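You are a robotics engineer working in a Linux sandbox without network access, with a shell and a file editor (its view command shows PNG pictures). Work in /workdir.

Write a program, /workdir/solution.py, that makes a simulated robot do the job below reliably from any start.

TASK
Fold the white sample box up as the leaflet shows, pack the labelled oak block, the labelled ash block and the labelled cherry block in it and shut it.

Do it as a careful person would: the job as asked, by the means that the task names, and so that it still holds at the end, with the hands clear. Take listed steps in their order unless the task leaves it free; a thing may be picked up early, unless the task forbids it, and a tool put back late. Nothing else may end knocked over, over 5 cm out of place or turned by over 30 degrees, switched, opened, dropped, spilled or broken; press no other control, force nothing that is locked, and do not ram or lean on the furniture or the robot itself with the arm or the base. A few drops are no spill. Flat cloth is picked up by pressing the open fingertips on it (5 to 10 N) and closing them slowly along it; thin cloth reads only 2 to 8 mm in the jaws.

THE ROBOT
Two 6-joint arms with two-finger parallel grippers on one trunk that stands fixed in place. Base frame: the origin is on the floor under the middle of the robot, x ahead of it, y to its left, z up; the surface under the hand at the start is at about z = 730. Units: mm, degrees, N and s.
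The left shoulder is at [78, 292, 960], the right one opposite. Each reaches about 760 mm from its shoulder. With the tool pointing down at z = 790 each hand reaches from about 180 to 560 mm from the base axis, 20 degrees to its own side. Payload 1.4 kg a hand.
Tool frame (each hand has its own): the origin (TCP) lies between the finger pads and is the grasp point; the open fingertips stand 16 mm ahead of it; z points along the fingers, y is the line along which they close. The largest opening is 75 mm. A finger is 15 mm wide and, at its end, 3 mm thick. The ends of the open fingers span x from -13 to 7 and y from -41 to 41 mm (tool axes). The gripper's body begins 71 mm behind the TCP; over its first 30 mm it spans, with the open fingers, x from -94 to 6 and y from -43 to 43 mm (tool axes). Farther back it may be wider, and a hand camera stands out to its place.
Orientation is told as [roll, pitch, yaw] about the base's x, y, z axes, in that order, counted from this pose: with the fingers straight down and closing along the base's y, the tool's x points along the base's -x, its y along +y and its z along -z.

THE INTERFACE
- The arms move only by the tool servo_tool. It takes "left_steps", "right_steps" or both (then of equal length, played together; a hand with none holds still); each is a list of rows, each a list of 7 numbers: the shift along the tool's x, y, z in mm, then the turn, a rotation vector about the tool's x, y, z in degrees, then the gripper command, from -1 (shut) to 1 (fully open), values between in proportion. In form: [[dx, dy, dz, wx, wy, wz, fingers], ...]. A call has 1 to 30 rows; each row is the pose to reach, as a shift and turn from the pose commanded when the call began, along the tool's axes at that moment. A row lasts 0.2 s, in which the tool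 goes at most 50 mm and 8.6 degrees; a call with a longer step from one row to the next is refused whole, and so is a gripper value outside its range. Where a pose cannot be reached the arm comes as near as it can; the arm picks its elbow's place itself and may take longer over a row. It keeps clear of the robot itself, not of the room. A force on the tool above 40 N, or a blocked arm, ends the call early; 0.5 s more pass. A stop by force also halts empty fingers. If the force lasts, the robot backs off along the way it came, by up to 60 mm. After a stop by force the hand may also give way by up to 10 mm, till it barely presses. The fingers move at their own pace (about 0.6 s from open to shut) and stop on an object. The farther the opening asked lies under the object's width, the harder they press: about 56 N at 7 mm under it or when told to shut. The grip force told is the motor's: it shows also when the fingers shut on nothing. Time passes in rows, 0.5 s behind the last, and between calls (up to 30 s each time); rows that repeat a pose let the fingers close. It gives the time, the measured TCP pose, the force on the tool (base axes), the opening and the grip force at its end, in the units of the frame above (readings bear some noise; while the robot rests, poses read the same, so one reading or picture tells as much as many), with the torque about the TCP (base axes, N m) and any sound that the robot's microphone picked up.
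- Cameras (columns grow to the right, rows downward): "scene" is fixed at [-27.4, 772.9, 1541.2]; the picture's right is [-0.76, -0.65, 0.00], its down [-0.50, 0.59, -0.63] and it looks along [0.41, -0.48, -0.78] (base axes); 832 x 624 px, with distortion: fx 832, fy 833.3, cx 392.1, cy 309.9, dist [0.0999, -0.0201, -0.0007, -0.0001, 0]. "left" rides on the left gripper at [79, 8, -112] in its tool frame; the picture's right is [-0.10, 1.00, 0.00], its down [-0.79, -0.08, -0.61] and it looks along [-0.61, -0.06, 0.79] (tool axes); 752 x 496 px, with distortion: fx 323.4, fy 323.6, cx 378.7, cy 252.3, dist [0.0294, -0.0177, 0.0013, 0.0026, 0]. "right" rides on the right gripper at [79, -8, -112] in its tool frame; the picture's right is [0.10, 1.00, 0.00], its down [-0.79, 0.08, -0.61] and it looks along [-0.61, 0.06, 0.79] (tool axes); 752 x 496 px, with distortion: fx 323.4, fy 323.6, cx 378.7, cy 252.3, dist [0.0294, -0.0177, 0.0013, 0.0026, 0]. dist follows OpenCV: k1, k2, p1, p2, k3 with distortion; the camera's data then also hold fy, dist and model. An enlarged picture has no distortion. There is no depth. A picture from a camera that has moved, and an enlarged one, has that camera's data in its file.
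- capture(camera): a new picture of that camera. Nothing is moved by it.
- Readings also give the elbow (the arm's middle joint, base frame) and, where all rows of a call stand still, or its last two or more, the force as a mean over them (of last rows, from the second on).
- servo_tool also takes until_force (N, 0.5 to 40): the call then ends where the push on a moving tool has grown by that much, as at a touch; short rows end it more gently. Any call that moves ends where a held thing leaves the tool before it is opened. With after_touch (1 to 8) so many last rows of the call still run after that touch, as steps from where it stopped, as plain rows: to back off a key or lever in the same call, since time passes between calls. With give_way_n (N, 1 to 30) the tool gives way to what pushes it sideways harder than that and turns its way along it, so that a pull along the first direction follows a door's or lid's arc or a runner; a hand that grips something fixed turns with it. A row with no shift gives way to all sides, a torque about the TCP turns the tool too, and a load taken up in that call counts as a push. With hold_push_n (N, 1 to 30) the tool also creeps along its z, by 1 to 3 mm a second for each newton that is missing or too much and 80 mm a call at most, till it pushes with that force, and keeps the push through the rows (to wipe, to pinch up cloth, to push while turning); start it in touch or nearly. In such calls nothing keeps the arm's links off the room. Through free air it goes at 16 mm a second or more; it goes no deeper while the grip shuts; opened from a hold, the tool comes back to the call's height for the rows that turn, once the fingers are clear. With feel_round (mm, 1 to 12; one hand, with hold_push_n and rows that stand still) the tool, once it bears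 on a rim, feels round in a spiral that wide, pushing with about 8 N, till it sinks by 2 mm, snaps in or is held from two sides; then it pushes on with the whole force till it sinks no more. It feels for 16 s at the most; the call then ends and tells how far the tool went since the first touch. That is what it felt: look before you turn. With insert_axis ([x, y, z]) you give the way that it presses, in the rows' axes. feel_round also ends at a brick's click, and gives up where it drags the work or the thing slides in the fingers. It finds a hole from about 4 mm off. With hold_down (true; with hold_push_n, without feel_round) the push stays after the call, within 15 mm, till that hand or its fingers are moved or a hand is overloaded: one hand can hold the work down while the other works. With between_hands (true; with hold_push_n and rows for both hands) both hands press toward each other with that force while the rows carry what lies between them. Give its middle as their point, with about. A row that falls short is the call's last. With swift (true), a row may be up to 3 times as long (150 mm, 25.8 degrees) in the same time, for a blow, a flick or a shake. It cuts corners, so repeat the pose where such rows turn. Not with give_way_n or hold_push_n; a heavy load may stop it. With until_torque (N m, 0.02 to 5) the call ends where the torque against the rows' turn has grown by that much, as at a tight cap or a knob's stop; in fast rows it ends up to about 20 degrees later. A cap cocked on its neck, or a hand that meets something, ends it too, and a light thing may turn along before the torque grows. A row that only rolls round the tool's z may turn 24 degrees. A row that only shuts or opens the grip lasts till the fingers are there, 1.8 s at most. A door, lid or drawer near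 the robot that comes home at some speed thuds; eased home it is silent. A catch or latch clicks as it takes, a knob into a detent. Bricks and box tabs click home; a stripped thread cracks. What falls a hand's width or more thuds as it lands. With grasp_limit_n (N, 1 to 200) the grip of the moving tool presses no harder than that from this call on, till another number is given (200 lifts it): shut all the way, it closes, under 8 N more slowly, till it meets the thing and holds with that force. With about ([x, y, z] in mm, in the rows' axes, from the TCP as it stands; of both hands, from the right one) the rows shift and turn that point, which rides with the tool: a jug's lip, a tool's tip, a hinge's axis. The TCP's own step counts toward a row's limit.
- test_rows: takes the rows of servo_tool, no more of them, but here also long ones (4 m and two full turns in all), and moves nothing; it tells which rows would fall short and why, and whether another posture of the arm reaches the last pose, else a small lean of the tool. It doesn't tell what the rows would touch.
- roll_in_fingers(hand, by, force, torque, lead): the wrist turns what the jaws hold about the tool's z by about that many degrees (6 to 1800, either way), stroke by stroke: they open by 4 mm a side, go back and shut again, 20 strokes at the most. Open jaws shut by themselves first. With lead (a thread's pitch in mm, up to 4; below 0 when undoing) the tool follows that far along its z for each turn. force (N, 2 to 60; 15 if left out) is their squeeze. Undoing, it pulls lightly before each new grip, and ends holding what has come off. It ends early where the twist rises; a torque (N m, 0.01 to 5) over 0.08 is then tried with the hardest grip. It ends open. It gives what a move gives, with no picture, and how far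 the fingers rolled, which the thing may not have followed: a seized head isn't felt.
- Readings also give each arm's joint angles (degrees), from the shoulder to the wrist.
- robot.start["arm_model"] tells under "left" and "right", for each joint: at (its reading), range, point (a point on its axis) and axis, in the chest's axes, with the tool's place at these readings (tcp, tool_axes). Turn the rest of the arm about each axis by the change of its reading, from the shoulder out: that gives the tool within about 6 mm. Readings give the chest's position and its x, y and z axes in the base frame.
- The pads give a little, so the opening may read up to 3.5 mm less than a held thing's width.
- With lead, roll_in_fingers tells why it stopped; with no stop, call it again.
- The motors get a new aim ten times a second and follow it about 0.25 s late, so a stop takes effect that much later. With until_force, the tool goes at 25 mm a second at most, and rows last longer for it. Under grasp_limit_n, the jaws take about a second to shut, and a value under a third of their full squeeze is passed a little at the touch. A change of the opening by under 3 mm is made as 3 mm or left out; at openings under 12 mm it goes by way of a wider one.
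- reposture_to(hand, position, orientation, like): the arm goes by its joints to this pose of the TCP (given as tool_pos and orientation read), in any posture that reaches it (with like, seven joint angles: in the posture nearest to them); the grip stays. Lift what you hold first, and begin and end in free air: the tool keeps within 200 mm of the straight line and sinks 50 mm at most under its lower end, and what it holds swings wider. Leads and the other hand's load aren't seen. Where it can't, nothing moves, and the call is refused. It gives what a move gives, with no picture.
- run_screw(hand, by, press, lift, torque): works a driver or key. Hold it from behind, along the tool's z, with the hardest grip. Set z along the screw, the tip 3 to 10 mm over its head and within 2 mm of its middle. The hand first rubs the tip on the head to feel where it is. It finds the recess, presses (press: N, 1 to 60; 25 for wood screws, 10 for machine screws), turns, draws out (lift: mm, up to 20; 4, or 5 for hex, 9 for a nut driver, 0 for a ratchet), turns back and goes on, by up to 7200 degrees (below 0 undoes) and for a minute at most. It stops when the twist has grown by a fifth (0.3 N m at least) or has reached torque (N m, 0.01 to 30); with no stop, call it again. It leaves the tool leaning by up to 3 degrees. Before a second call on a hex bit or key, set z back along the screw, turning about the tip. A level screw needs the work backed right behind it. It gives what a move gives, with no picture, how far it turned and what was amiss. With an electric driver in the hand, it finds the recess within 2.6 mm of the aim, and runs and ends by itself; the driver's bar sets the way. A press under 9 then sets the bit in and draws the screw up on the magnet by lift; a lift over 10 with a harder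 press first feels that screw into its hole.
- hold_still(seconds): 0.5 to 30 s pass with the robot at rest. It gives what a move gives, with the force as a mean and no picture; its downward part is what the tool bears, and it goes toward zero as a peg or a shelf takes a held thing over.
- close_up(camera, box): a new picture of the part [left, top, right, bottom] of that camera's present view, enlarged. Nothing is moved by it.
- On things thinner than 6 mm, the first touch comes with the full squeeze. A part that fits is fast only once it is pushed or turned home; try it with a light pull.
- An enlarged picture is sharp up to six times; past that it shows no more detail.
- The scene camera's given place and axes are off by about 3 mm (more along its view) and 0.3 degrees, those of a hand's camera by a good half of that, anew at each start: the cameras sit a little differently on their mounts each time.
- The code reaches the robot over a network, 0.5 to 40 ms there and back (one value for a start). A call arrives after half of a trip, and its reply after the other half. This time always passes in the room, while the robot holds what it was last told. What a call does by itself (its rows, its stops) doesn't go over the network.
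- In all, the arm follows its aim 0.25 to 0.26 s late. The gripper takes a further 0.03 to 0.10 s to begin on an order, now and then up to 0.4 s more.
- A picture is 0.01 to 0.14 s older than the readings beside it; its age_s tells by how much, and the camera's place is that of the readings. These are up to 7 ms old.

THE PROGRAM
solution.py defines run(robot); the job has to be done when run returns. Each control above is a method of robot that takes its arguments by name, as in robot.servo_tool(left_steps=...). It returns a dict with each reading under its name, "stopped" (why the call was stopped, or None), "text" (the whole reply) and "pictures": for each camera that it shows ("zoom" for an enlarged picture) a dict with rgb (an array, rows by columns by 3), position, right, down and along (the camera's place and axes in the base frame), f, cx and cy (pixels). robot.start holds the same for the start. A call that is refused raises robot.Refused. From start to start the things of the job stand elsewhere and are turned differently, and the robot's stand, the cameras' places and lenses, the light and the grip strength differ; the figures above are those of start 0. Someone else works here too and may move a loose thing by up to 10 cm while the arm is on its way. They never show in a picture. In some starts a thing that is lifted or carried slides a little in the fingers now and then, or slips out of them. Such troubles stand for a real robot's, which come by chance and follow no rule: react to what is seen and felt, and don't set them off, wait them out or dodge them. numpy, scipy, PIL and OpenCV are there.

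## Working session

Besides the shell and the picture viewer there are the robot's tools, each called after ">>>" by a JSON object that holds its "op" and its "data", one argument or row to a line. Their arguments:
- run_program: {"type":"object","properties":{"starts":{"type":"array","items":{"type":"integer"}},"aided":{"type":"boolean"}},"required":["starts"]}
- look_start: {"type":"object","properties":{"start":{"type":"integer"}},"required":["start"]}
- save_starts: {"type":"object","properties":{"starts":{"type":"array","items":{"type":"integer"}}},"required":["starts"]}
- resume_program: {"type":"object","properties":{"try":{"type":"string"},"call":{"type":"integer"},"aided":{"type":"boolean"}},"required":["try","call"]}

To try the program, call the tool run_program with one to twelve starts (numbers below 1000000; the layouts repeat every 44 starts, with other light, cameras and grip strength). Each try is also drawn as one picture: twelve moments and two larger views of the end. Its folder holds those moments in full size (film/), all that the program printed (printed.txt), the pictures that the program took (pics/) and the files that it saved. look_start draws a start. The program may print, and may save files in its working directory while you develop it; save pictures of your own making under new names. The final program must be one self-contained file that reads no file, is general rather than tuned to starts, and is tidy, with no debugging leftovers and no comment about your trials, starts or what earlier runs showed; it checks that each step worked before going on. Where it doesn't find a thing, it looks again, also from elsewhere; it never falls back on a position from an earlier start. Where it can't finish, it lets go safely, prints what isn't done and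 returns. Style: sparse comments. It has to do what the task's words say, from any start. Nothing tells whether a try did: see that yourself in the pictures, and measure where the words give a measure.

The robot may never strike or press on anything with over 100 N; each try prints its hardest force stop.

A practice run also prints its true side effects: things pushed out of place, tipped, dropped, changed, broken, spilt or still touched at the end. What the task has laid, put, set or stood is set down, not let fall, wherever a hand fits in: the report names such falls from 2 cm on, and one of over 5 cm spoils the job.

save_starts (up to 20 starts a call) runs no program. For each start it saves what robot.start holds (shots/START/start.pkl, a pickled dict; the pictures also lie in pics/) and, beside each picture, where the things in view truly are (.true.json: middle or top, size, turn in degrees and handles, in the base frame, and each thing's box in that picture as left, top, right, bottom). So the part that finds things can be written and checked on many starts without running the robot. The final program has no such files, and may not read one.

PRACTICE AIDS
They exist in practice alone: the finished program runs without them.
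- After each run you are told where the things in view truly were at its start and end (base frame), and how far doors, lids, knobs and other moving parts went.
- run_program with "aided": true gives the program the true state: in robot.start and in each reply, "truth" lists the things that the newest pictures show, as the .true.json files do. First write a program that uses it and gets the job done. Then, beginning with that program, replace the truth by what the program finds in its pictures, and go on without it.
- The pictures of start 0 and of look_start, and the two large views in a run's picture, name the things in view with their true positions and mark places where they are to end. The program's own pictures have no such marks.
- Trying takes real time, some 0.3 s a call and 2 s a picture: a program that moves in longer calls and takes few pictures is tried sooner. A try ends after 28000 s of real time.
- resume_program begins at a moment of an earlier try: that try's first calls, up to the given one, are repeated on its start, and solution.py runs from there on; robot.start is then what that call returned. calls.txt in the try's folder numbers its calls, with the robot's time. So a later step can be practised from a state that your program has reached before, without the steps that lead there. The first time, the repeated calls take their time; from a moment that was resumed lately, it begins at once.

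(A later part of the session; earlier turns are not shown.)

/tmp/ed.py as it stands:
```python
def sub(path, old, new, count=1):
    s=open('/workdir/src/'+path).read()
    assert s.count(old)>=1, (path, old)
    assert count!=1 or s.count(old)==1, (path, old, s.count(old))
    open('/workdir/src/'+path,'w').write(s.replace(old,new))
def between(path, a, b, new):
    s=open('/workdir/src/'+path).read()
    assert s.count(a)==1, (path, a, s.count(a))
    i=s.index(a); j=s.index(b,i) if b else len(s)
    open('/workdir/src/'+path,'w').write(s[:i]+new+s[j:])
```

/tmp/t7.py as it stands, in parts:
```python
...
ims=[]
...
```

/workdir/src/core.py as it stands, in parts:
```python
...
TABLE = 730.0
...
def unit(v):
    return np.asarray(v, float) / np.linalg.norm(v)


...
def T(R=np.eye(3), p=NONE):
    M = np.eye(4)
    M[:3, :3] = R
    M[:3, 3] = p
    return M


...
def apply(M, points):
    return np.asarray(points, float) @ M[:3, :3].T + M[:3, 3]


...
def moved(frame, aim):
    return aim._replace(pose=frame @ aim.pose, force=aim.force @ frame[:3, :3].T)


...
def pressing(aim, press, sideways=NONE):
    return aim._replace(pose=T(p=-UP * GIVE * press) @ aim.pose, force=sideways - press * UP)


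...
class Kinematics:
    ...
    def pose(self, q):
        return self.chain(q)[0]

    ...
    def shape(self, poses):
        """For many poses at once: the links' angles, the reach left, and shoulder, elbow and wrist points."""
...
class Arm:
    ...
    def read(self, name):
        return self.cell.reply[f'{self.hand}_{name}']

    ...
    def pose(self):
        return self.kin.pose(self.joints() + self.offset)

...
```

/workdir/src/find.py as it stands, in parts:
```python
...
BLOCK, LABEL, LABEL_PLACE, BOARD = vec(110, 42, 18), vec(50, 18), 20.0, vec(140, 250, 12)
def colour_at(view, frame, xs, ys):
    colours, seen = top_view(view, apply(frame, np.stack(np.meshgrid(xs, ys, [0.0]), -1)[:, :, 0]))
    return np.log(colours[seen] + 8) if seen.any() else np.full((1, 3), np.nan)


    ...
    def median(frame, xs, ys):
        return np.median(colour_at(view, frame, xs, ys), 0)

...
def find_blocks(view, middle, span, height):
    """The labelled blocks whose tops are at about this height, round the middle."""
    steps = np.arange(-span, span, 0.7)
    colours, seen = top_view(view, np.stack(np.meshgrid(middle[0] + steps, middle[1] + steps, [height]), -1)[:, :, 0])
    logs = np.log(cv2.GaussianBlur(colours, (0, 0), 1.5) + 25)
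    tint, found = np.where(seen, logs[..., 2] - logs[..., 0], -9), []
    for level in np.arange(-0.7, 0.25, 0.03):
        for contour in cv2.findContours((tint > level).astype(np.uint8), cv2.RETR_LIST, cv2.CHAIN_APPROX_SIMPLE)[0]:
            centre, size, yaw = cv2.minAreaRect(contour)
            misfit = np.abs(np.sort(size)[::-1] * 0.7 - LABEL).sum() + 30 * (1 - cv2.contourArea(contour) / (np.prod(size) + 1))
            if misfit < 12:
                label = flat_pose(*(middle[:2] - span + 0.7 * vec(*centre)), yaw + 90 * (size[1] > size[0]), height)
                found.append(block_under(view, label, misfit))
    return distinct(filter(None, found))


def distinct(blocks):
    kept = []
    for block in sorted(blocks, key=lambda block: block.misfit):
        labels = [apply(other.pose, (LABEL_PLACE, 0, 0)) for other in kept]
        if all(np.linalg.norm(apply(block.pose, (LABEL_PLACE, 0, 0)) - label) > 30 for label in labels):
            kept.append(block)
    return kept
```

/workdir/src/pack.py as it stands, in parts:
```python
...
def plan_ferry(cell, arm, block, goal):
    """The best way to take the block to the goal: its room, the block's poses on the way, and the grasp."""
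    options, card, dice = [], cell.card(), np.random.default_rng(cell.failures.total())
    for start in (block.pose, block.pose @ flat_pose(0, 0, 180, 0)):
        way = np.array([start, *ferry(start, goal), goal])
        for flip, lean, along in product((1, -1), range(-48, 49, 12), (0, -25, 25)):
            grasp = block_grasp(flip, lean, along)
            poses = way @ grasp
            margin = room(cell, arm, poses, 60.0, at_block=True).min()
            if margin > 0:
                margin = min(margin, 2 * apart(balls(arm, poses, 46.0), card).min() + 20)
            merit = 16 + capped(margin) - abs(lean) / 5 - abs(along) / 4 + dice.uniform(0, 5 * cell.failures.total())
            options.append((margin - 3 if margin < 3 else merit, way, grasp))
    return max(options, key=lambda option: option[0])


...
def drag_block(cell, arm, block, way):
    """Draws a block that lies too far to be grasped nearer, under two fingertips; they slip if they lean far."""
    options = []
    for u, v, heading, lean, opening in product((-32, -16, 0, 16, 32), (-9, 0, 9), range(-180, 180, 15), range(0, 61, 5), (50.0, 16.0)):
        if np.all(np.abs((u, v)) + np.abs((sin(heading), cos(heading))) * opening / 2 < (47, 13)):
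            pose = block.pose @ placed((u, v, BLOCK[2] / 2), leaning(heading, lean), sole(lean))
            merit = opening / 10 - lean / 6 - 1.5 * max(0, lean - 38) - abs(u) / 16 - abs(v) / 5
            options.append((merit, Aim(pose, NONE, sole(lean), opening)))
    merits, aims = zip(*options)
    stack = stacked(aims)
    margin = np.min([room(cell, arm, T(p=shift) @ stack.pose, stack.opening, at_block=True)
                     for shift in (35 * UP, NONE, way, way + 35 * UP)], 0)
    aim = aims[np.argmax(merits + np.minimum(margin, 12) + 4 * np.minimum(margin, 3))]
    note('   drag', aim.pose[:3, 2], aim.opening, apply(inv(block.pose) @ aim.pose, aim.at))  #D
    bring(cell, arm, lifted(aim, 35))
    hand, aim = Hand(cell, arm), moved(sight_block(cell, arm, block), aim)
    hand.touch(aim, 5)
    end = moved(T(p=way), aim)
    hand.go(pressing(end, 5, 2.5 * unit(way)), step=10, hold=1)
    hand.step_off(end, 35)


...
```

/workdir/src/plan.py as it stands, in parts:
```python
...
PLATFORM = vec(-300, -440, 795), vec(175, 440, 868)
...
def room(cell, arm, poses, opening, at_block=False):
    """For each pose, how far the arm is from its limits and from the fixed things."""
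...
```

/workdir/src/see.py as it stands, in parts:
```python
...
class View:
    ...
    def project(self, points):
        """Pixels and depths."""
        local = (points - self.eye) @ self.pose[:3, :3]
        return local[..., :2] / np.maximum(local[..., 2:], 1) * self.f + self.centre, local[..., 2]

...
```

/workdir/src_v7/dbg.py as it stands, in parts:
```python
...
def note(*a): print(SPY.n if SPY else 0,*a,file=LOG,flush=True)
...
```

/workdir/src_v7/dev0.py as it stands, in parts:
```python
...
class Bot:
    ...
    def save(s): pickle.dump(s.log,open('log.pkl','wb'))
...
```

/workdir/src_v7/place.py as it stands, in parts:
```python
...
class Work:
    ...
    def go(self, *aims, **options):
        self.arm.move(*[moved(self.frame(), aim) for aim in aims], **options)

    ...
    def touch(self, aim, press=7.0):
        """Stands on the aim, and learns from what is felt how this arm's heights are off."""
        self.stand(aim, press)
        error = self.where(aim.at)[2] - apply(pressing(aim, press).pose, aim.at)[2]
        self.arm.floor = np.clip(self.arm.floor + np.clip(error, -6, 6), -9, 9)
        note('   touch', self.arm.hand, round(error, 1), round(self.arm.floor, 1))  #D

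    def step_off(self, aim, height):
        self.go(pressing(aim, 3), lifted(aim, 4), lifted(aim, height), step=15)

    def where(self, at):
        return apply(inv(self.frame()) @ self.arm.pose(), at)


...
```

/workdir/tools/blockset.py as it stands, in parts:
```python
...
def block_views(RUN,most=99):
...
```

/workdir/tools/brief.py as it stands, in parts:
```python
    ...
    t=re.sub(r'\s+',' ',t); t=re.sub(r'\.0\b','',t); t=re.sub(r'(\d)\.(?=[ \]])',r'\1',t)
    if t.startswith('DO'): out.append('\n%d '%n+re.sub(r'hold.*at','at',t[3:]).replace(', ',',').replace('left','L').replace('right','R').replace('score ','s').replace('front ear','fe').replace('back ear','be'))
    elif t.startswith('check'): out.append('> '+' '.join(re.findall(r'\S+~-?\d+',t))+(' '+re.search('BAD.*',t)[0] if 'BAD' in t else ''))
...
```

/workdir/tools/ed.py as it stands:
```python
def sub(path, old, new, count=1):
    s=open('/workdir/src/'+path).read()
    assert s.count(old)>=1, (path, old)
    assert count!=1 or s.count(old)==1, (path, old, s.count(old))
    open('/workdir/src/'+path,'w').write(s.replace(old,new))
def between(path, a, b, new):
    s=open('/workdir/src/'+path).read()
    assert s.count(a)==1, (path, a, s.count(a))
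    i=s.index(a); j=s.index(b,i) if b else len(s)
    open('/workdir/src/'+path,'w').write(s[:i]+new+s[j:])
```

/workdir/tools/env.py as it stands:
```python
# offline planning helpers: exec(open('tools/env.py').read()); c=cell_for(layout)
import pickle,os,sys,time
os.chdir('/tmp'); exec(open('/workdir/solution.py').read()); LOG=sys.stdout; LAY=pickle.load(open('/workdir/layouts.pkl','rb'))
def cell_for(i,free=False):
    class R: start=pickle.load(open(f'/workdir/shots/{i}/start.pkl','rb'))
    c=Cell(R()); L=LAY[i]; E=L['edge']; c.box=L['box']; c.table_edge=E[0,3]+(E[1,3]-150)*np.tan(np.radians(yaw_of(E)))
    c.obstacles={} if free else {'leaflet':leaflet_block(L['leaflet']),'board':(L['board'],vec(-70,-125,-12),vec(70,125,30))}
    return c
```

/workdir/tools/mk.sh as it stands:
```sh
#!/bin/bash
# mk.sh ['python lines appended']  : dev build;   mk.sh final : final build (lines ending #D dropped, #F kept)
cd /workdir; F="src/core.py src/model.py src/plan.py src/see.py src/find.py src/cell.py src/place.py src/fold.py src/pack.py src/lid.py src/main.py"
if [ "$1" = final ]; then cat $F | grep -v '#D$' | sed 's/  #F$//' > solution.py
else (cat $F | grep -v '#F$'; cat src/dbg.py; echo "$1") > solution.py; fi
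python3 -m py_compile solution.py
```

```bash
cd /workdir; cat > /tmp/e3.py <<'E'
exec(open('/workdir/tools/ed.py').read())
sub('place.py','''        """Stands on the aim, and learns from what is felt how this arm's heights are off."""
''','''        """Stands on the aim, and learns how this arm's heights are off; gives how much too high it stands."""
''')
sub('place.py',"""        note('   touch', self.arm.hand, round(error, 1), round(self.arm.floor, 1))  #D
""","""        note('   touch', self.arm.hand, round(error, 1), round(self.arm.floor, 1))  #D
        return error
""")
sub('pack.py',"""    hand.touch(aim, 5)
    end = moved(T(p=way), aim)
    hand.go(pressing(end, 5, 2.5 * unit(way)), step=10, hold=1)
    hand.step_off(end, 35)
""","""    count, heights = int(np.linalg.norm(way) / 14) + 1, [-hand.touch(aim, 5) - 3 + hand.where(aim.at)[2]]
    for _ in range(count):
        # Fingertips that have come off the block would drag the board.
        heights.append(hand.where(aim.at)[2])
        if heights[-1] < max(heights[-3:]) - 8:
            break
        aim = moved(T(p=way / count), aim)
        hand.go(pressing(aim, 5, 2.5 * unit(way)), step=10)
    note('   dragged', np.round(heights, 1))  #D
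    hand.step_off(aim, 35)
""")
sub('pack.py',"""    count, heights = int(np.linalg.norm(way) / 14) + 1, [-hand.touch(aim, 5) - 3 + hand.where(aim.at)[2]]
""","""    count, heights = int(np.linalg.norm(way) / 14) + 1, [apply(aim.pose, aim.at)[2] - 1]
    hand.touch(aim, 5)
""")
sub('place.py','''        """Stands on the aim, and learns how this arm's heights are off; gives how much too high it stands."""
''','''        """Stands on the aim, and learns from what is felt how this arm's heights are off."""
''')
sub('place.py',"""        return error
""","")
sub('pack.py',"""            margin = room(cell, arm, poses, 60.0, at_block=True).min()
""","""            # An arm that is all but stretched out shakes.
            margin = min(room(cell, arm, poses, 60.0, at_block=True).min(), arm.kin.shape(poses)[1].min() - 9)
""")
E
python3 /tmp/e3.py; tools/mk.sh; python3 - <<'E'
exec(open('/workdir/tools/blockset.py').read())
tot=ok=0; bad=[]; miss=Counter()
for d,p,c,v,truth in block_views('090'):
    if not truth: continue
    mid=np.mean([t['centre'] for t in truth.values()],0)
    found=[]
    for m in (mid,v.eye*(1,1,0)):
        found+=find_blocks(v,m,260,TABLE+30)
    for b in distinct(found):
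        n,t=min(truth.items(),key=lambda t:np.linalg.norm(b.pose[:2,3]-t[1]['centre'][:2])); e=np.linalg.norm(b.pose[:2,3]-t['centre'][:2])
        tot+=1
        if e<36 and n==b.name: ok+=1
        else: bad.append((d[9:],p,b.name,n,round(e),round(b.misfit)))
print(tot,ok,bad)
E
```

```text
525 511 [('11', 290, 'oak', 'oak', 158, 11), ('11', 339, 'oak', 'ash', 267, 9), ('20', 299, 'oak', 'ash', 268, 3), ('20', 299, 'oak', 'ash', 194, 7), ('26', 19, 'oak', 'oak', 37, 2), ('26', 333, 'oak', 'oak', 38, 2), ('26', 333, 'ash', 'ash', 36, 2), ('26', 370, 'oak', 'oak', 37, 3), ('26', 377, 'oak', 'oak', 38, 3), ('26', 377, 'cherry', 'cherry', 36, 3), ('26', 384, 'cherry', 'cherry', 36, 3), ('26', 384, 'oak', 'oak', 38, 3), ('26', 391, 'oak', 'oak', 37, 3), ('26', 398, 'oak', 'oak', 37, 3)]
```

```bash
cd /workdir; python3 - <<'E'
exec(open('/workdir/tools/blockset.py').read())
np.set_printoptions(precision=2)
want={('11',290),('11',339),('20',299)}; ims=[]
for d,p,c,v,truth in block_views('090'):
    if (d[9:],p) not in want: continue
    mid=np.mean([t['centre'] for t in truth.values()],0); found=[]
    for m in (mid,v.eye*(1,1,0)): found+=find_blocks(v,m,260,TABLE+30)
    im=v.rgb.copy()
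    for b in distinct(found):
        L=b.pose@T(p=(LABEL_PLACE,0,9)); rim=np.arange(-20,21.,2)
        w=[np.median(colour_at(v,L,rim,(y,y+2)),0) for y in (-16,14)]; paper=colour_at(v,L,np.arange(-22,23.0),np.arange(-6,7.0))
        print(d,p,b.name,b.pose[:2,3].round(),round(b.misfit),w[0]-w[1],np.mean(w,0)-np.percentile(paper,85,axis=0),np.percentile(paper,85,axis=0))
        px=v.project(apply(L,[(-25,-9,0),(25,-9,0),(25,9,0),(-25,9,0)]))[0]; cv2.polylines(im,[px.astype(np.int32)],True,(255,0,0),1)
    ims.append(im)
Image.fromarray(np.vstack([np.hstack(ims[:2]),np.hstack([ims[2],ims[2]*0])])).save('/workdir/view/a.png')
E
```

```text
090_start11 290 oak [ 289. -135.] 3 [-0.    0.02  0.03] [-0.25 -0.46 -0.8 ] [5.42 5.42 5.36]
090_start11 290 ash [355. 108.] 3 [-0.26 -0.31 -0.37] [-0.19 -0.3  -0.51] [5.24 5.24 5.15]
090_start11 290 cherry [455.  84.] 3 [0.04 0.04 0.02] [-0.34 -0.73 -1.03] [5.28 5.26 5.18]
090_start11 290 oak [168. -36.] 11 [nan nan nan] [nan nan nan] [4.81 4.83 4.79]
090_start11 339 oak [165. -89.] 9 [nan nan nan] [nan nan nan] [4.7  4.72 4.68]
090_start20 299 ash [310. 132.] 3 [-0.22 -0.25 -0.31] [-0.21 -0.32 -0.51] [5.36 5.37 5.37]
090_start20 299 cherry [365. 126.] 3 [-0.04 -0.03 -0.01] [-0.33 -0.73 -1.06] [5.38 5.39 5.39]
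090_start20 299 oak [414. 116.] 3 [0.18 0.23 0.23] [-0.35 -0.56 -0.88] [5.41 5.42 5.42]
090_start20 299 oak [164. -84.] 3 [nan nan nan] [nan nan nan] [4.86 4.91 4.97]
090_start20 299 oak [163.  19.] 7 [nan nan nan] [nan nan nan] [4.79 4.84 4.9 ]
```

View /workdir/view/a.png

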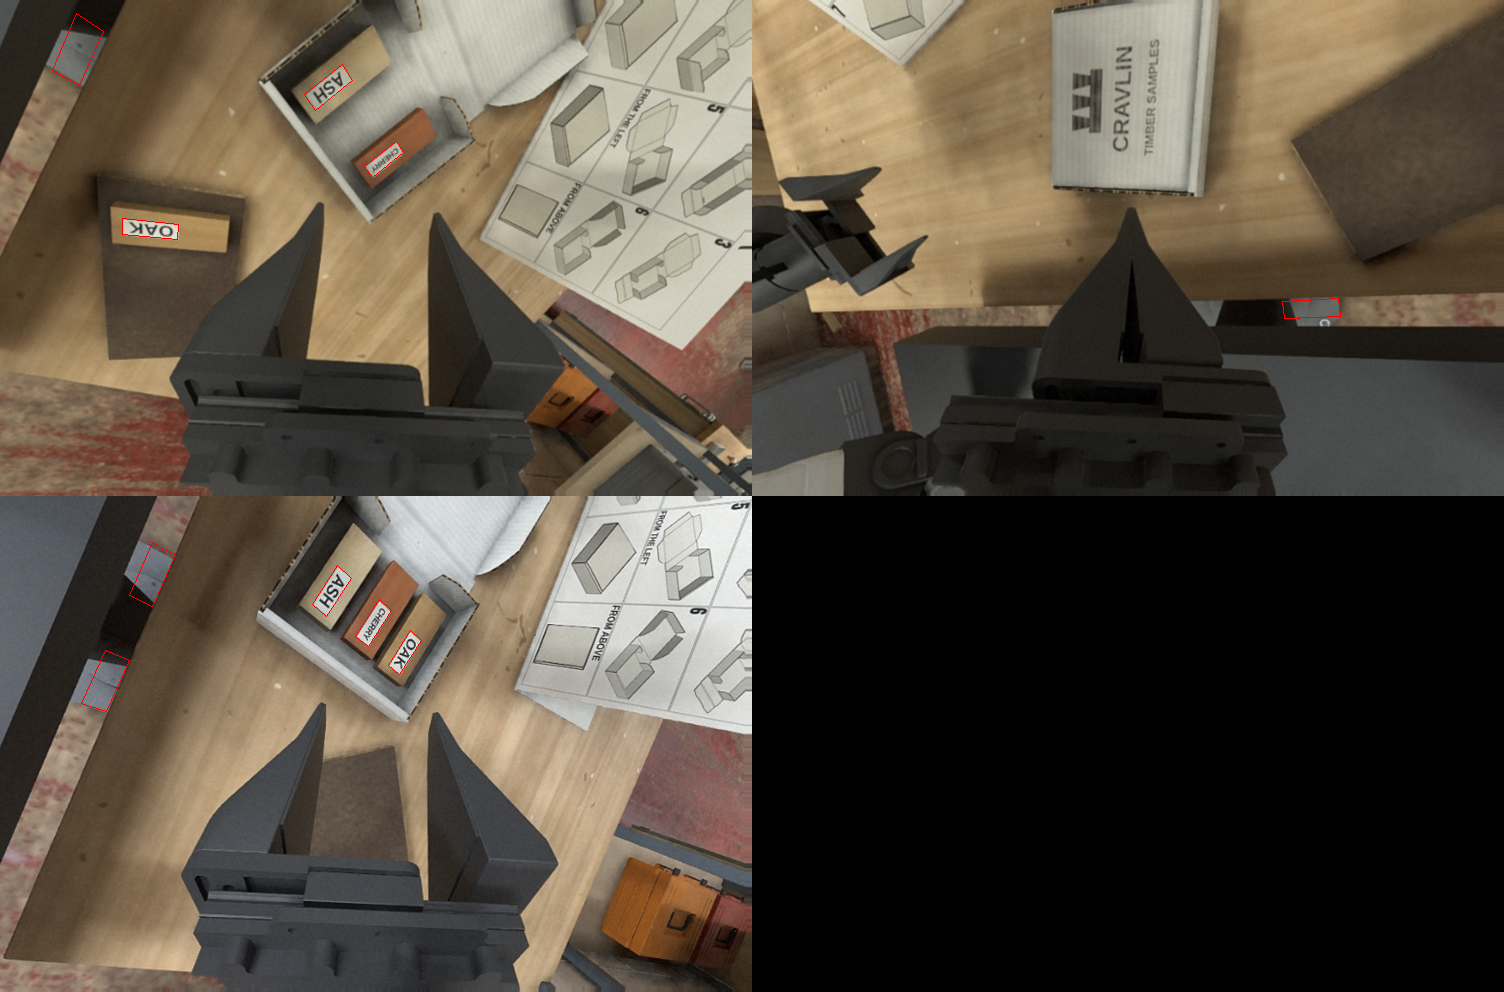

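```bash
cd /workdir; cat > /tmp/e4.py <<'E'
exec(open('/workdir/tools/ed.py').read())
sub('find.py',"""    return distinct(filter(None, found))
""","""    return distinct(block for block in found if block and block.pose[0, 3] > PLATFORM[1][0] + 25)
""")
E
python3 /tmp/e4.py; tools/mk.sh; export OMP_NUM_THREADS=1 OPENBLAS_NUM_THREADS=1; (python3 tools/fakepack.py 28 16 14 31 > /tmp/fa.txt 2>&1 &  python3 tools/fakepack.py 11 5 37 42 > /tmp/fb.txt 2>&1; wait); cat /tmp/fa.txt /tmp/fb.txt; for n in 28 16 14 31 11 5 37 42; do echo $n $(grep -h "DO \(Put\|Lift\|Push\|Press\)\|TROUBLE\|SETB" /tmp/fake/$n/log.txt | sed 's/hold.*at/at/; s/left//; s/right//; s/DO //; s/score /s/' | cut -d' ' -f2- | tr -s ' ' | tr '\n' ';' | sed 's/\.0//g' | cut -c1-400) "|" $(grep -h " pack \| shift\|relay" /tmp/fake/$n/log.txt | awk '{print $2=="pack" ? $5 $6 : $2}' | tr '\n' ' '); done
```

```text
28 The box is folded, packed and shut.
16 The box is folded, packed and shut.
14 The box is folded, packed and shut.
31 The box is folded, packed and shut.
11 The box is folded, packed and shut.
5 The box is folded, packed and shut.
37 The box is folded, packed and shut.
42 The box is folded, packed and shut.
28 Put [1, 24] s18 at [360. 125. -9.];Lift [1, 8] s18 at [360. 125. -9.];Push [-1, -24] s18 at [360. 125. -9.]; | ash34 cherry38 oak-15 relay oak38
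16 Put [1, 24] s18 at [450. 25. -18.];Lift [-1, 16] s26 at [450. 25. -18.];Push [-1, -36] s18 at [450. 25. -18.]; | oak35 ash16 cherry-75 relay shift cherry-6 relay shift cherry35
14 Put [1, 24] s14 at [375. 125. -9.];Lift [1, 8] s15 at [375. 125. -9.];Push [-1, -36] s16 at [375. 125. -9.]; | ash34 cherry38 oak-27 relay shift oak38
31 Put [1, 24] s13 at [397. 64. -20.];Lift [-1, 8] s13 at [397. 64. -20.];Push [-1, -36] s24 at [397. 64. -20.]; | oak38 ash38 cherry37
11 Put [1, 24] s18 at [360. 125. -9.];Lift [1, 8] s18 at [360. 125. -9.];Push [-1, -24] s19 at [360. 125. -9.]; | ash21 cherry38 oak-1 relay oak38
5 Put [1, 24] s24 at [405. 50. -18.];Lift [-1, 8] s24 at [405. 50. -18.];Push [-1, -36] s24 at [405. 50. -18.]; | oak38 ash-8 relay shift ash40 cherry-88 relay shift cherry-18 relay shift cherry38
37 Put [1, 24] s13 at [345. 150. -9.];Lift [1, 8] s13 at [345. 150. -9.];Push [-1, -24] s16 at [345. 150. -9.]; | oak24 ash38 cherry38
42 Put [1, 24] s18 at [360. 125. -9.];Lift [1, 8] s18 at [360. 125. -9.];Push [-1, -24] s18 at [360. 125. -9.]; | oak34 ash38 cherry38
```

```bash
cd /workdir; rm -rf src_v8; cp -r src src_v8; tools/mk.sh; tail -1 solution.py
```

```text
(no output)
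```

>>> {"op": "run_program", "data": {
  "starts": [13,15,18,21,22,24,25,27,29,31,32,72],
  "aided": true
}}

```text
start 13: the program ran to its end; ended at 1722 s after 1038 calls; force stops 0; side effects: none; picture: runs/091_start13/film.png
truly, at the start (base frame, mm): white sample box middle [468.0, 112.0, 731.0], turned -8.0 degrees; labelled oak block middle [532.0, -164.0, 751.0], turned 157.0 degrees; white sample box inside top [468.0, 113.0, 733.0], turned -8.0 degrees; labelled ash block middle [500.0, -238.0, 751.0], turned 157.0 degrees; labelled cherry block middle [469.0, -311.0, 751.0], turned 157.0 degrees; white sample box left side middle [349.0, 128.0, 731.0], turned to 0.0 degrees (shut 90.0, open 0.0); white sample box left back ear middle [363.0, 237.0, 731.0], turned to 0.0 degrees (shut 90.0, open 0.0); white sample box left front ear middle [334.0, 16.0, 731.0], turned to -0.0 degrees (shut 90.0, open 0.0); white sample box back wall middle [483.0, 221.0, 731.0], turned to -0.0 degrees (shut 90.0, open 0.0); white sample box front wall middle [453.0, 2.0, 731.0], turned to -0.0 degrees (shut 90.0, open 0.0); order board middle [500.0, -238.0, 736.0], turned 157.0 degrees; white sample box wall top middle [450.0, -25.0, 731.0], turned to -0.0 degrees (shut 90.0, open 0.0); white sample box left lid wing middle [388.0, 344.0, 731.0], turned to 0.0 degrees (shut 90.0, open 0.0); white sample box inner wall middle [446.0, -52.0, 731.0], turned to 0.0 degrees (shut 90.0, open 0.0); white sample box right side middle [588.0, 95.0, 731.0], turned to 0.0 degrees (shut 90.0, open 0.0); white sample box lid middle [497.0, 326.0, 731.0], turned to 0.0 degrees (shut 90.0, open 0.0)
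truly, at the end (base frame, mm): white sample box middle [422.0, 39.0, 731.0], turned -14.0 degrees; white sample box left back ear middle [375.0, 135.0, 756.0], turned to 92.3 degrees (shut 90.0, open 0.0); order board middle [500.0, -238.0, 736.0], turned 157.0 degrees; white sample box back wall middle [444.0, 122.0, 756.0], turned to 90.5 degrees (shut 90.0, open 0.0); white sample box left lid wing middle [333.0, 64.0, 757.0], turned to 87.8 degrees (shut 90.0, open 0.0); white sample box left side middle [329.0, 63.0, 756.0], turned to 89.7 degrees (shut 90.0, open 0.0); white sample box wall top middle [402.0, -42.0, 780.0], turned to 78.2 degrees (shut 90.0, open 0.0); white sample box lid middle [424.0, 43.0, 776.0], turned to 92.2 degrees (shut 90.0, open 0.0); white sample box front wall middle [401.0, -46.0, 756.0], turned to 89.5 degrees (shut 90.0, open 0.0); white sample box inner wall middle [403.0, -39.0, 757.0], turned to 100.8 degrees (shut 90.0, open 0.0); white sample box right front ear middle [467.0, -59.0, 756.0], turned to 89.6 degrees (shut 90.0, open 0.0)
truly, parts that move: white sample box left side turns from 90 (shut) to 0 (open) degrees: 0 at the start, 0 to 140.3 on the way, 89.7 at the end; white sample box left back ear turns from 90 (shut) to 0 (open) degrees: 0 at the start, -9.1 to 164 on the way, 92.3 at the end; white sample box left front ear turns from 90 (shut) to 0 (open) degrees: -0 at the start, -8.8 to 131.7 on the way, 89.6 at the end; white sample box back wall turns from 90 (shut) to 0 (open) degrees: -0 at the start, -2.5 to 90.6 on the way, 90.5 at the end; white sample box front wall turns from 90 (shut) to 0 (open) degrees: -0 at the start, -1 to 92 on the way, 89.5 at the end; white sample box wall top turns from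 90 (shut) to 0 (open) degrees: -0 at the start, -1.7 to 82.6 on the way, 78.2 at the end; white sample box left lid wing turns from 90 (shut) to 0 (open) degrees: 0 at the start, 0 to 109 on the way, 87.8 at the end; white sample box inner wall turns from 90 (shut) to 0 (open) degrees: 0 at the start, 0 to 122.1 on the way, 100.8 at the end
The box is folded, packed and shut.

start 15: the program ran to its end; ended at 1737 s after 1045 calls; force stops 1, the hardest at 40 N; side effects: none; picture: runs/091_start15/film.png
truly, at the start (base frame, mm): white sample box middle [312.0, 142.0, 731.0], turned 32.0 degrees; labelled oak block middle [347.0, -204.0, 751.0], turned -97.0 degrees; white sample box inside top [311.0, 144.0, 733.0], turned 32.0 degrees; labelled ash block middle [426.0, -213.0, 751.0], turned -97.0 degrees; labelled cherry block middle [506.0, -222.0, 751.0], turned -97.0 degrees; white sample box front wall middle [371.0, 48.0, 731.0], turned to -0.0 degrees (shut 90.0, open 0.0); order board middle [426.0, -213.0, 736.0], turned -97.0 degrees; white sample box wall top middle [385.0, 25.0, 731.0], turned to -0.0 degrees (shut 90.0, open 0.0); white sample box left side middle [209.0, 78.0, 731.0], turned to 0.0 degrees (shut 90.0, open 0.0); white sample box inner wall middle [399.0, 2.0, 731.0], turned to -0.0 degrees (shut 90.0, open 0.0); white sample box left front ear middle [269.0, -17.0, 731.0], turned to -0.0 degrees (shut 90.0, open 0.0); white sample box right side middle [414.0, 206.0, 731.0], turned to 0.0 degrees (shut 90.0, open 0.0); white sample box right front ear middle [474.0, 111.0, 731.0], turned to -0.0 degrees (shut 90.0, open 0.0); white sample box back wall middle [253.0, 236.0, 731.0], turned to -0.0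 degrees (shut 90.0, open 0.0); white sample box right back ear middle [355.0, 300.0, 731.0], turned to 0.0 degrees (shut 90.0, open 0.0); white sample box lid middle [197.0, 325.0, 731.0], turned to -0.0 degrees (shut 90.0, open 0.0)
truly, at the end (base frame, mm): white sample box middle [357.0, 119.0, 731.0], turned -3.0 degrees; white sample box inside top [357.0, 121.0, 733.0], turned -3.0 degrees; white sample box back wall middle [362.0, 205.0, 756.0], turned to 90.6 degrees (shut 90.0, open 0.0); white sample box left back ear middle [292.0, 205.0, 756.0], turned to 93.2 degrees (shut 90.0, open 0.0); order board middle [426.0, -213.0, 736.0], turned -97.0 degrees; white sample box lid middle [357.0, 124.0, 776.0], turned to 92.1 degrees (shut 90.0, open 0.0); white sample box left lid wing middle [265.0, 127.0, 757.0], turned to 87.8 degrees (shut 90.0, open 0.0); white sample box left side middle [260.0, 125.0, 756.0], turned to 89.6 degrees (shut 90.0, open 0.0); white sample box right lid wing middle [450.0, 116.0, 757.0], turned to 87.8 degrees (shut 90.0, open 0.0); white sample box right side middle [453.0, 113.0, 756.0], turned to 89.7 degrees (shut 90.0, open 0.0); white sample box wall top middle [352.0, 36.0, 779.0], turned to 91.2 degrees (shut 90.0, open 0.0); white sample box lid flap middle [353.0, 48.0, 753.0], turned to 102.7 degrees (shut 90.0, open 0.0)
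truly, parts that move: white sample box front wall turns from 90 (shut) to 0 (open) degrees: -0 at the start, -2.2 to 92 on the way, 89.4 at the end; white sample box wall top turns from 90 (shut) to 0 (open) degrees: -0 at the start, -0.6 to 97.2 on the way, 91.2 at the end; white sample box left side turns from 90 (shut) to 0 (open) degrees: 0 at the start, 0 to 141.1 on the way, 89.6 at the end; white sample box inner wall turns from 90 (shut) to 0 (open) degrees: -0 at the start, -0 to 104.5 on the way, 87.9 at the end; white sample box left front ear turns from 90 (shut) to 0 (open) degrees: -0 at the start, -10.4 to 131.3 on the way, 89.6 at the end; white sample box right side turns from 90 (shut) to 0 (open) degrees: 0 at the start, 0 to 143.9 on the way, 89.7 at the end; white sample box right front ear turns from 90 (shut) to 0 (open) degrees: -0 at the start, -17.2 to 131 on the way, 89.6 at the end; white sample box back wall turns from 90 (shut) to 0 (open) degrees: -0 at the start, -1.6 to 90.6 on the way, 90.6 at the end
The box is folded, packed and shut.

start 18: the program ran to its end; ended at 1709 s after 1007 calls; force stops 0; side effects: none; picture: runs/091_start18/film.png
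truly, at the start (base frame, mm): white sample box middle [379.0, 123.0, 731.0], turned -6.0 degrees; labelled oak block middle [507.0, -174.0, 751.0], turned 165.0 degrees; white sample box inside top [379.0, 125.0, 733.0], turned -6.0 degrees; labelled ash block middle [486.0, -252.0, 751.0], turned 165.0 degrees; labelled cherry block middle [465.0, -329.0, 751.0], turned 165.0 degrees; white sample box left front ear middle [248.0, 24.0, 731.0], turned to -0.0 degrees (shut 90.0, open 0.0); white sample box left side middle [259.0, 135.0, 731.0], turned to 0.0 degrees (shut 90.0, open 0.0); white sample box front wall middle [368.0, 13.0, 731.0], turned to -0.0 degrees (shut 90.0, open 0.0); order board middle [486.0, -252.0, 736.0], turned 165.0 degrees; white sample box wall top middle [365.0, -15.0, 731.0], turned to -0.0 degrees (shut 90.0, open 0.0); white sample box inner wall middle [362.0, -41.0, 731.0], turned to 0.0 degrees (shut 90.0, open 0.0); white sample box left back ear middle [271.0, 245.0, 731.0], turned to 0.0 degrees (shut 90.0, open 0.0); white sample box back wall middle [391.0, 233.0, 731.0], turned to -0.0 degrees (shut 90.0, open 0.0); white sample box right front ear middle [487.0, -1.0, 731.0], turned to -0.0 degrees (shut 90.0, open 0.0); white sample box right side middle [499.0, 110.0, 731.0], turned to 0.0 degrees (shut 90.0, open 0.0); white sample box right back ear middle [510.0, 220.0, 731.0], turned to 0.0 degrees (shut 90.0, open 0.0)
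truly, at the end (base frame, mm): white sample box middle [441.0, 60.0, 731.0], turned -12.0 degrees; order board middle [486.0, -252.0, 736.0], turned 165.0 degrees; white sample box left back ear middle [389.0, 154.0, 756.0], turned to 93.1 degrees (shut 90.0, open 0.0); white sample box back wall middle [459.0, 145.0, 756.0], turned to 90.5 degrees (shut 90.0, open 0.0); white sample box left lid wing middle [351.0, 81.0, 757.0], turned to 87.8 degrees (shut 90.0, open 0.0); white sample box left side middle [347.0, 80.0, 756.0], turned to 89.6 degrees (shut 90.0, open 0.0); white sample box lid middle [442.0, 65.0, 776.0], turned to 92.2 degrees (shut 90.0, open 0.0); white sample box wall top middle [425.0, -21.0, 780.0], turned to 80.4 degrees (shut 90.0, open 0.0)
truly, parts that move: white sample box left front ear turns from 90 (shut) to 0 (open) degrees: -0 at the start, -8.9 to 130.2 on the way, 89.6 at the end; white sample box left side turns from 90 (shut) to 0 (open) degrees: 0 at the start, 0 to 140.3 on the way, 89.6 at the end; white sample box front wall turns from 90 (shut) to 0 (open) degrees: -0 at the start, -2 to 91.7 on the way, 89.5 at the end; white sample box wall top turns from 90 (shut) to 0 (open) degrees: -0 at the start, -0.6 to 83.9 on the way, 80.4 at the end; white sample box inner wall turns from 90 (shut) to 0 (open) degrees: 0 at the start, 0 to 113.2 on the way, 98.7 at the end; white sample box left back ear turns from 90 (shut) to 0 (open) degrees: 0 at the start, -9.2 to 164.8 on the way, 93.1 at the end; white sample box back wall turns from 90 (shut) to 0 (open) degrees: -0 at the start, -1.5 to 90.6 on the way, 90.5 at the end; white sample box right front ear turns from 90 (shut) to 0 (open) degrees: -0 at the start, -13.8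 to 131.6 on the way, 89.6 at the end
The box is folded, packed and shut.

start 21: the program ran to its end; ended at 1737 s after 1041 calls; force stops 0; side effects: none; picture: runs/091_start21/film.png
truly, at the start (base frame, mm): white sample box middle [424.0, 157.0, 731.0], turned -21.0 degrees; labelled oak block middle [501.0, -263.0, 751.0], turned -44.0 degrees; white sample box inside top [425.0, 158.0, 733.0], turned -21.0 degrees; labelled ash block middle [556.0, -205.0, 751.0], turned -44.0 degrees; labelled cherry block middle [611.0, -147.0, 751.0], turned -44.0 degrees; white sample box left front ear middle [272.0, 94.0, 731.0], turned to -0.0 degrees (shut 90.0, open 0.0); white sample box wall top middle [375.0, 28.0, 731.0], turned to -0.0 degrees (shut 90.0, open 0.0); white sample box inner wall middle [366.0, 2.0, 731.0], turned to 0.0 degrees (shut 90.0, open 0.0); white sample box front wall middle [385.0, 53.0, 731.0], turned to -0.0 degrees (shut 90.0, open 0.0); white sample box left side middle [311.0, 199.0, 731.0], turned to 0.0 degrees (shut 90.0, open 0.0); white sample box right front ear middle [497.0, 9.0, 731.0], turned to -0.0 degrees (shut 90.0, open 0.0); white sample box left back ear middle [350.0, 302.0, 731.0], turned to 0.0 degrees (shut 90.0, open 0.0); white sample box back wall middle [463.0, 261.0, 731.0], turned to -0.0 degrees (shut 90.0, open 0.0); white sample box right side middle [537.0, 114.0, 731.0], turned to 0.0 degrees (shut 90.0, open 0.0); white sample box right back ear middle [576.0, 218.0, 731.0], turned to 0.0 degrees (shut 90.0, open 0.0); white sample box left lid wing middle [398.0, 401.0, 731.0], turned to 0.0 degrees (shut 90.0, open 0.0)
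truly, at the end (base frame, mm): white sample box back wall middle [419.0, 124.0, 756.0], turned to 90.6 degrees (shut 90.0, open 0.0); order board middle [556.0, -205.0, 736.0], turned -44.0 degrees; white sample box left lid wing middle [309.0, 63.0, 757.0], turned to 87.8 degrees (shut 90.0, open 0.0); white sample box left side middle [305.0, 62.0, 756.0], turned to 89.7 degrees (shut 90.0, open 0.0); white sample box wall top middle [380.0, -41.0, 780.0], turned to 90.6 degrees (shut 90.0, open 0.0); white sample box lid middle [400.0, 45.0, 776.0], turned to 92.1 degrees (shut 90.0, open 0.0); white sample box front wall middle [379.0, -44.0, 756.0], turned to 89.4 degrees (shut 90.0, open 0.0); white sample box inner wall middle [381.0, -37.0, 756.0], turned to 88.6 degrees (shut 90.0, open 0.0)
truly, parts that move: white sample box left front ear turns from 90 (shut) to 0 (open) degrees: -0 at the start, -10.7 to 131.5 on the way, 89.6 at the end; white sample box wall top turns from 90 (shut) to 0 (open) degrees: -0 at the start, -0.6 to 97.7 on the way, 90.6 at the end; white sample box inner wall turns from 90 (shut) to 0 (open) degrees: 0 at the start, 0 to 109.6 on the way, 88.6 at the end; white sample box front wall turns from 90 (shut) to 0 (open) degrees: -0 at the start, -0.4 to 92.3 on the way, 89.4 at the end; white sample box left side turns from 90 (shut) to 0 (open) degrees: 0 at the start, 0 to 141.2 on the way, 89.7 at the end; white sample box right front ear turns from 90 (shut) to 0 (open) degrees: -0 at the start, -14.3 to 130.7 on the way, 89.6 at the end; white sample box left back ear turns from 90 (shut) to 0 (open) degrees: 0 at the start, -11 to 165 on the way, 93.4 at the end; white sample box back wall turns from 90 (shut) to 0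 (open) degrees: -0 at the start, -2 to 90.7 on the way, 90.6 at the end
The box is folded, packed and shut.

start 22: the program ran to its end; ended at 1787 s after 1066 calls; force stops 0; side effects: none; picture: runs/091_start22/film.png
truly, at the start (base frame, mm): white sample box middle [422.0, 121.0, 731.0], turned 35.0 degrees; labelled oak block middle [359.0, -256.0, 751.0], turned -103.0 degrees; white sample box inside top [421.0, 122.0, 733.0], turned 35.0 degrees; labelled ash block middle [437.0, -274.0, 751.0], turned -103.0 degrees; labelled cherry block middle [515.0, -292.0, 751.0], turned -103.0 degrees; white sample box left side middle [323.0, 51.0, 731.0], turned to 0.0 degrees (shut 90.0, open 0.0); white sample box left back ear middle [260.0, 142.0, 731.0], turned to 0.0 degrees (shut 90.0, open 0.0); white sample box back wall middle [359.0, 211.0, 731.0], turned to -0.0 degrees (shut 90.0, open 0.0); white sample box left front ear middle [388.0, -41.0, 731.0], turned to 0.0 degrees (shut 90.0, open 0.0); white sample box left lid wing middle [206.0, 237.0, 731.0], turned to 0.0 degrees (shut 90.0, open 0.0); order board middle [437.0, -274.0, 736.0], turned -103.0 degrees; white sample box lid middle [298.0, 298.0, 731.0], turned to 0.0 degrees (shut 90.0, open 0.0); white sample box front wall middle [486.0, 30.0, 731.0], turned to -0.0 degrees (shut 90.0, open 0.0); white sample box wall top middle [501.0, 7.0, 731.0], turned to -0.0 degrees (shut 90.0, open 0.0); white sample box inner wall middle [517.0, -15.0, 731.0], turned to -0.0 degrees (shut 90.0, open 0.0); white sample box right back ear middle [458.0, 280.0, 731.0], turned to 0.0 degrees (shut 90.0, open 0.0)
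truly, at the end (base frame, mm): white sample box middle [368.0, 90.0, 731.0], turned -10.0 degrees; order board middle [437.0, -274.0, 736.0], turned -103.0 degrees; white sample box left back ear middle [314.0, 183.0, 756.0], turned to 93.4 degrees (shut 90.0, open 0.0); white sample box back wall middle [384.0, 175.0, 756.0], turned to 90.6 degrees (shut 90.0, open 0.0); white sample box lid middle [369.0, 94.0, 776.0], turned to 92.1 degrees (shut 90.0, open 0.0); white sample box left lid wing middle [278.0, 109.0, 757.0], turned to 87.8 degrees (shut 90.0, open 0.0); white sample box left side middle [273.0, 107.0, 756.0], turned to 89.6 degrees (shut 90.0, open 0.0); white sample box right lid wing middle [460.0, 76.0, 757.0], turned to 87.8 degrees (shut 90.0, open 0.0); white sample box right side middle [463.0, 73.0, 756.0], turned to 89.9 degrees (shut 90.0, open 0.0)
truly, parts that move: white sample box left side turns from 90 (shut) to 0 (open) degrees: 0 at the start, 0 to 140.8 on the way, 89.6 at the end; white sample box left back ear turns from 90 (shut) to 0 (open) degrees: 0 at the start, -10.1 to 164.5 on the way, 93.4 at the end; white sample box back wall turns from 90 (shut) to 0 (open) degrees: -0 at the start, -1.5 to 90.7 on the way, 90.6 at the end; white sample box left front ear turns from 90 (shut) to 0 (open) degrees: 0 at the start, -9.9 to 131.1 on the way, 89.6 at the end; white sample box left lid wing turns from 90 (shut) to 0 (open) degrees: 0 at the start, 0 to 105.7 on the way, 87.8 at the end; white sample box lid turns from 90 (shut) to 0 (open) degrees: 0 at the start, -0.8 to 92.3 on the way, 92.1 at the end; white sample box front wall turns from 90 (shut) to 0 (open) degrees: -0 at the start, -0.5 to 92.1 on the way, 89.4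 at the end; white sample box wall top turns from 90 (shut) to 0 (open) degrees: -0 at the start, -0.3 to 94.7 on the way, 90.9 at the end
The box is folded, packed and shut.

start 24: the program ran to its end; ended at 1988 s after 1206 calls; force stops 0; side effects: none; picture: runs/091_start24/film.png
truly, at the start (base frame, mm): white sample box middle [406.0, 96.0, 731.0], turned 9.0 degrees; labelled oak block middle [556.0, -279.0, 751.0], turned -34.0 degrees; white sample box inside top [406.0, 97.0, 733.0], turned 9.0 degrees; labelled ash block middle [601.0, -213.0, 751.0], turned -34.0 degrees; labelled cherry block middle [645.0, -146.0, 751.0], turned -34.0 degrees; white sample box left side middle [287.0, 77.0, 731.0], turned to 0.0 degrees (shut 90.0, open 0.0); white sample box left front ear middle [304.0, -34.0, 731.0], turned to -0.0 degrees (shut 90.0, open 0.0); white sample box left back ear middle [270.0, 186.0, 731.0], turned to 0.0 degrees (shut 90.0, open 0.0); white sample box front wall middle [423.0, -14.0, 731.0], turned to -0.0 degrees (shut 90.0, open 0.0); white sample box wall top middle [427.0, -41.0, 731.0], turned to -0.0 degrees (shut 90.0, open 0.0); white sample box back wall middle [389.0, 205.0, 731.0], turned to -0.0 degrees (shut 90.0, open 0.0); white sample box inner wall middle [431.0, -67.0, 731.0], turned to -0.0 degrees (shut 90.0, open 0.0); white sample box left lid wing middle [263.0, 296.0, 731.0], turned to 0.0 degrees (shut 90.0, open 0.0); white sample box right side middle [525.0, 114.0, 731.0], turned to 0.0 degrees (shut 90.0, open 0.0); white sample box lid middle [373.0, 310.0, 731.0], turned to -0.0 degrees (shut 90.0, open 0.0); white sample box right front ear middle [542.0, 3.0, 731.0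], turned to -0.0 degrees (shut 90.0, open 0.0)
truly, at the end (base frame, mm): white sample box middle [398.0, 85.0, 731.0], turned -16.0 degrees; white sample box left back ear middle [354.0, 183.0, 756.0], turned to 92.2 degrees (shut 90.0, open 0.0); white sample box back wall middle [422.0, 168.0, 756.0], turned to 90.5 degrees (shut 90.0, open 0.0); white sample box left lid wing middle [309.0, 113.0, 757.0], turned to 87.8 degrees (shut 90.0, open 0.0); white sample box left side middle [305.0, 112.0, 756.0], turned to 89.6 degrees (shut 90.0, open 0.0); white sample box lid middle [399.0, 89.0, 776.0], turned to 92.2 degrees (shut 90.0, open 0.0); order board middle [601.0, -213.0, 736.0], turned -34.0 degrees
truly, parts that move: white sample box left side turns from 90 (shut) to 0 (open) degrees: 0 at the start, 0 to 138.3 on the way, 89.6 at the end; white sample box left front ear turns from 90 (shut) to 0 (open) degrees: -0 at the start, -5.4 to 130.9 on the way, 89.6 at the end; white sample box left back ear turns from 90 (shut) to 0 (open) degrees: 0 at the start, -5.6 to 164.2 on the way, 92.2 at the end; white sample box front wall turns from 90 (shut) to 0 (open) degrees: -0 at the start, -0.7 to 92.4 on the way, 89.4 at the end; white sample box wall top turns from 90 (shut) to 0 (open) degrees: -0 at the start, -0.5 to 92.3 on the way, 89.1 at the end; white sample box back wall turns from 90 (shut) to 0 (open) degrees: -0 at the start, -0.9 to 90.6 on the way, 90.5 at the end; white sample box inner wall turns from 90 (shut) to 0 (open) degrees: -0 at the start, -0 to 109.6 on the way, 90.1 at the end; white sample box left lid wing turns from 90 (shut) to 0 (open) degrees: 0 at the start, 0 to 110.4 on the way, 87.8 at the end
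The box is folded, packed and shut.

start 25: the program ran to its end; ended at 1933 s after 1149 calls; force stops 0; side effects: none; picture: runs/091_start25/film.png
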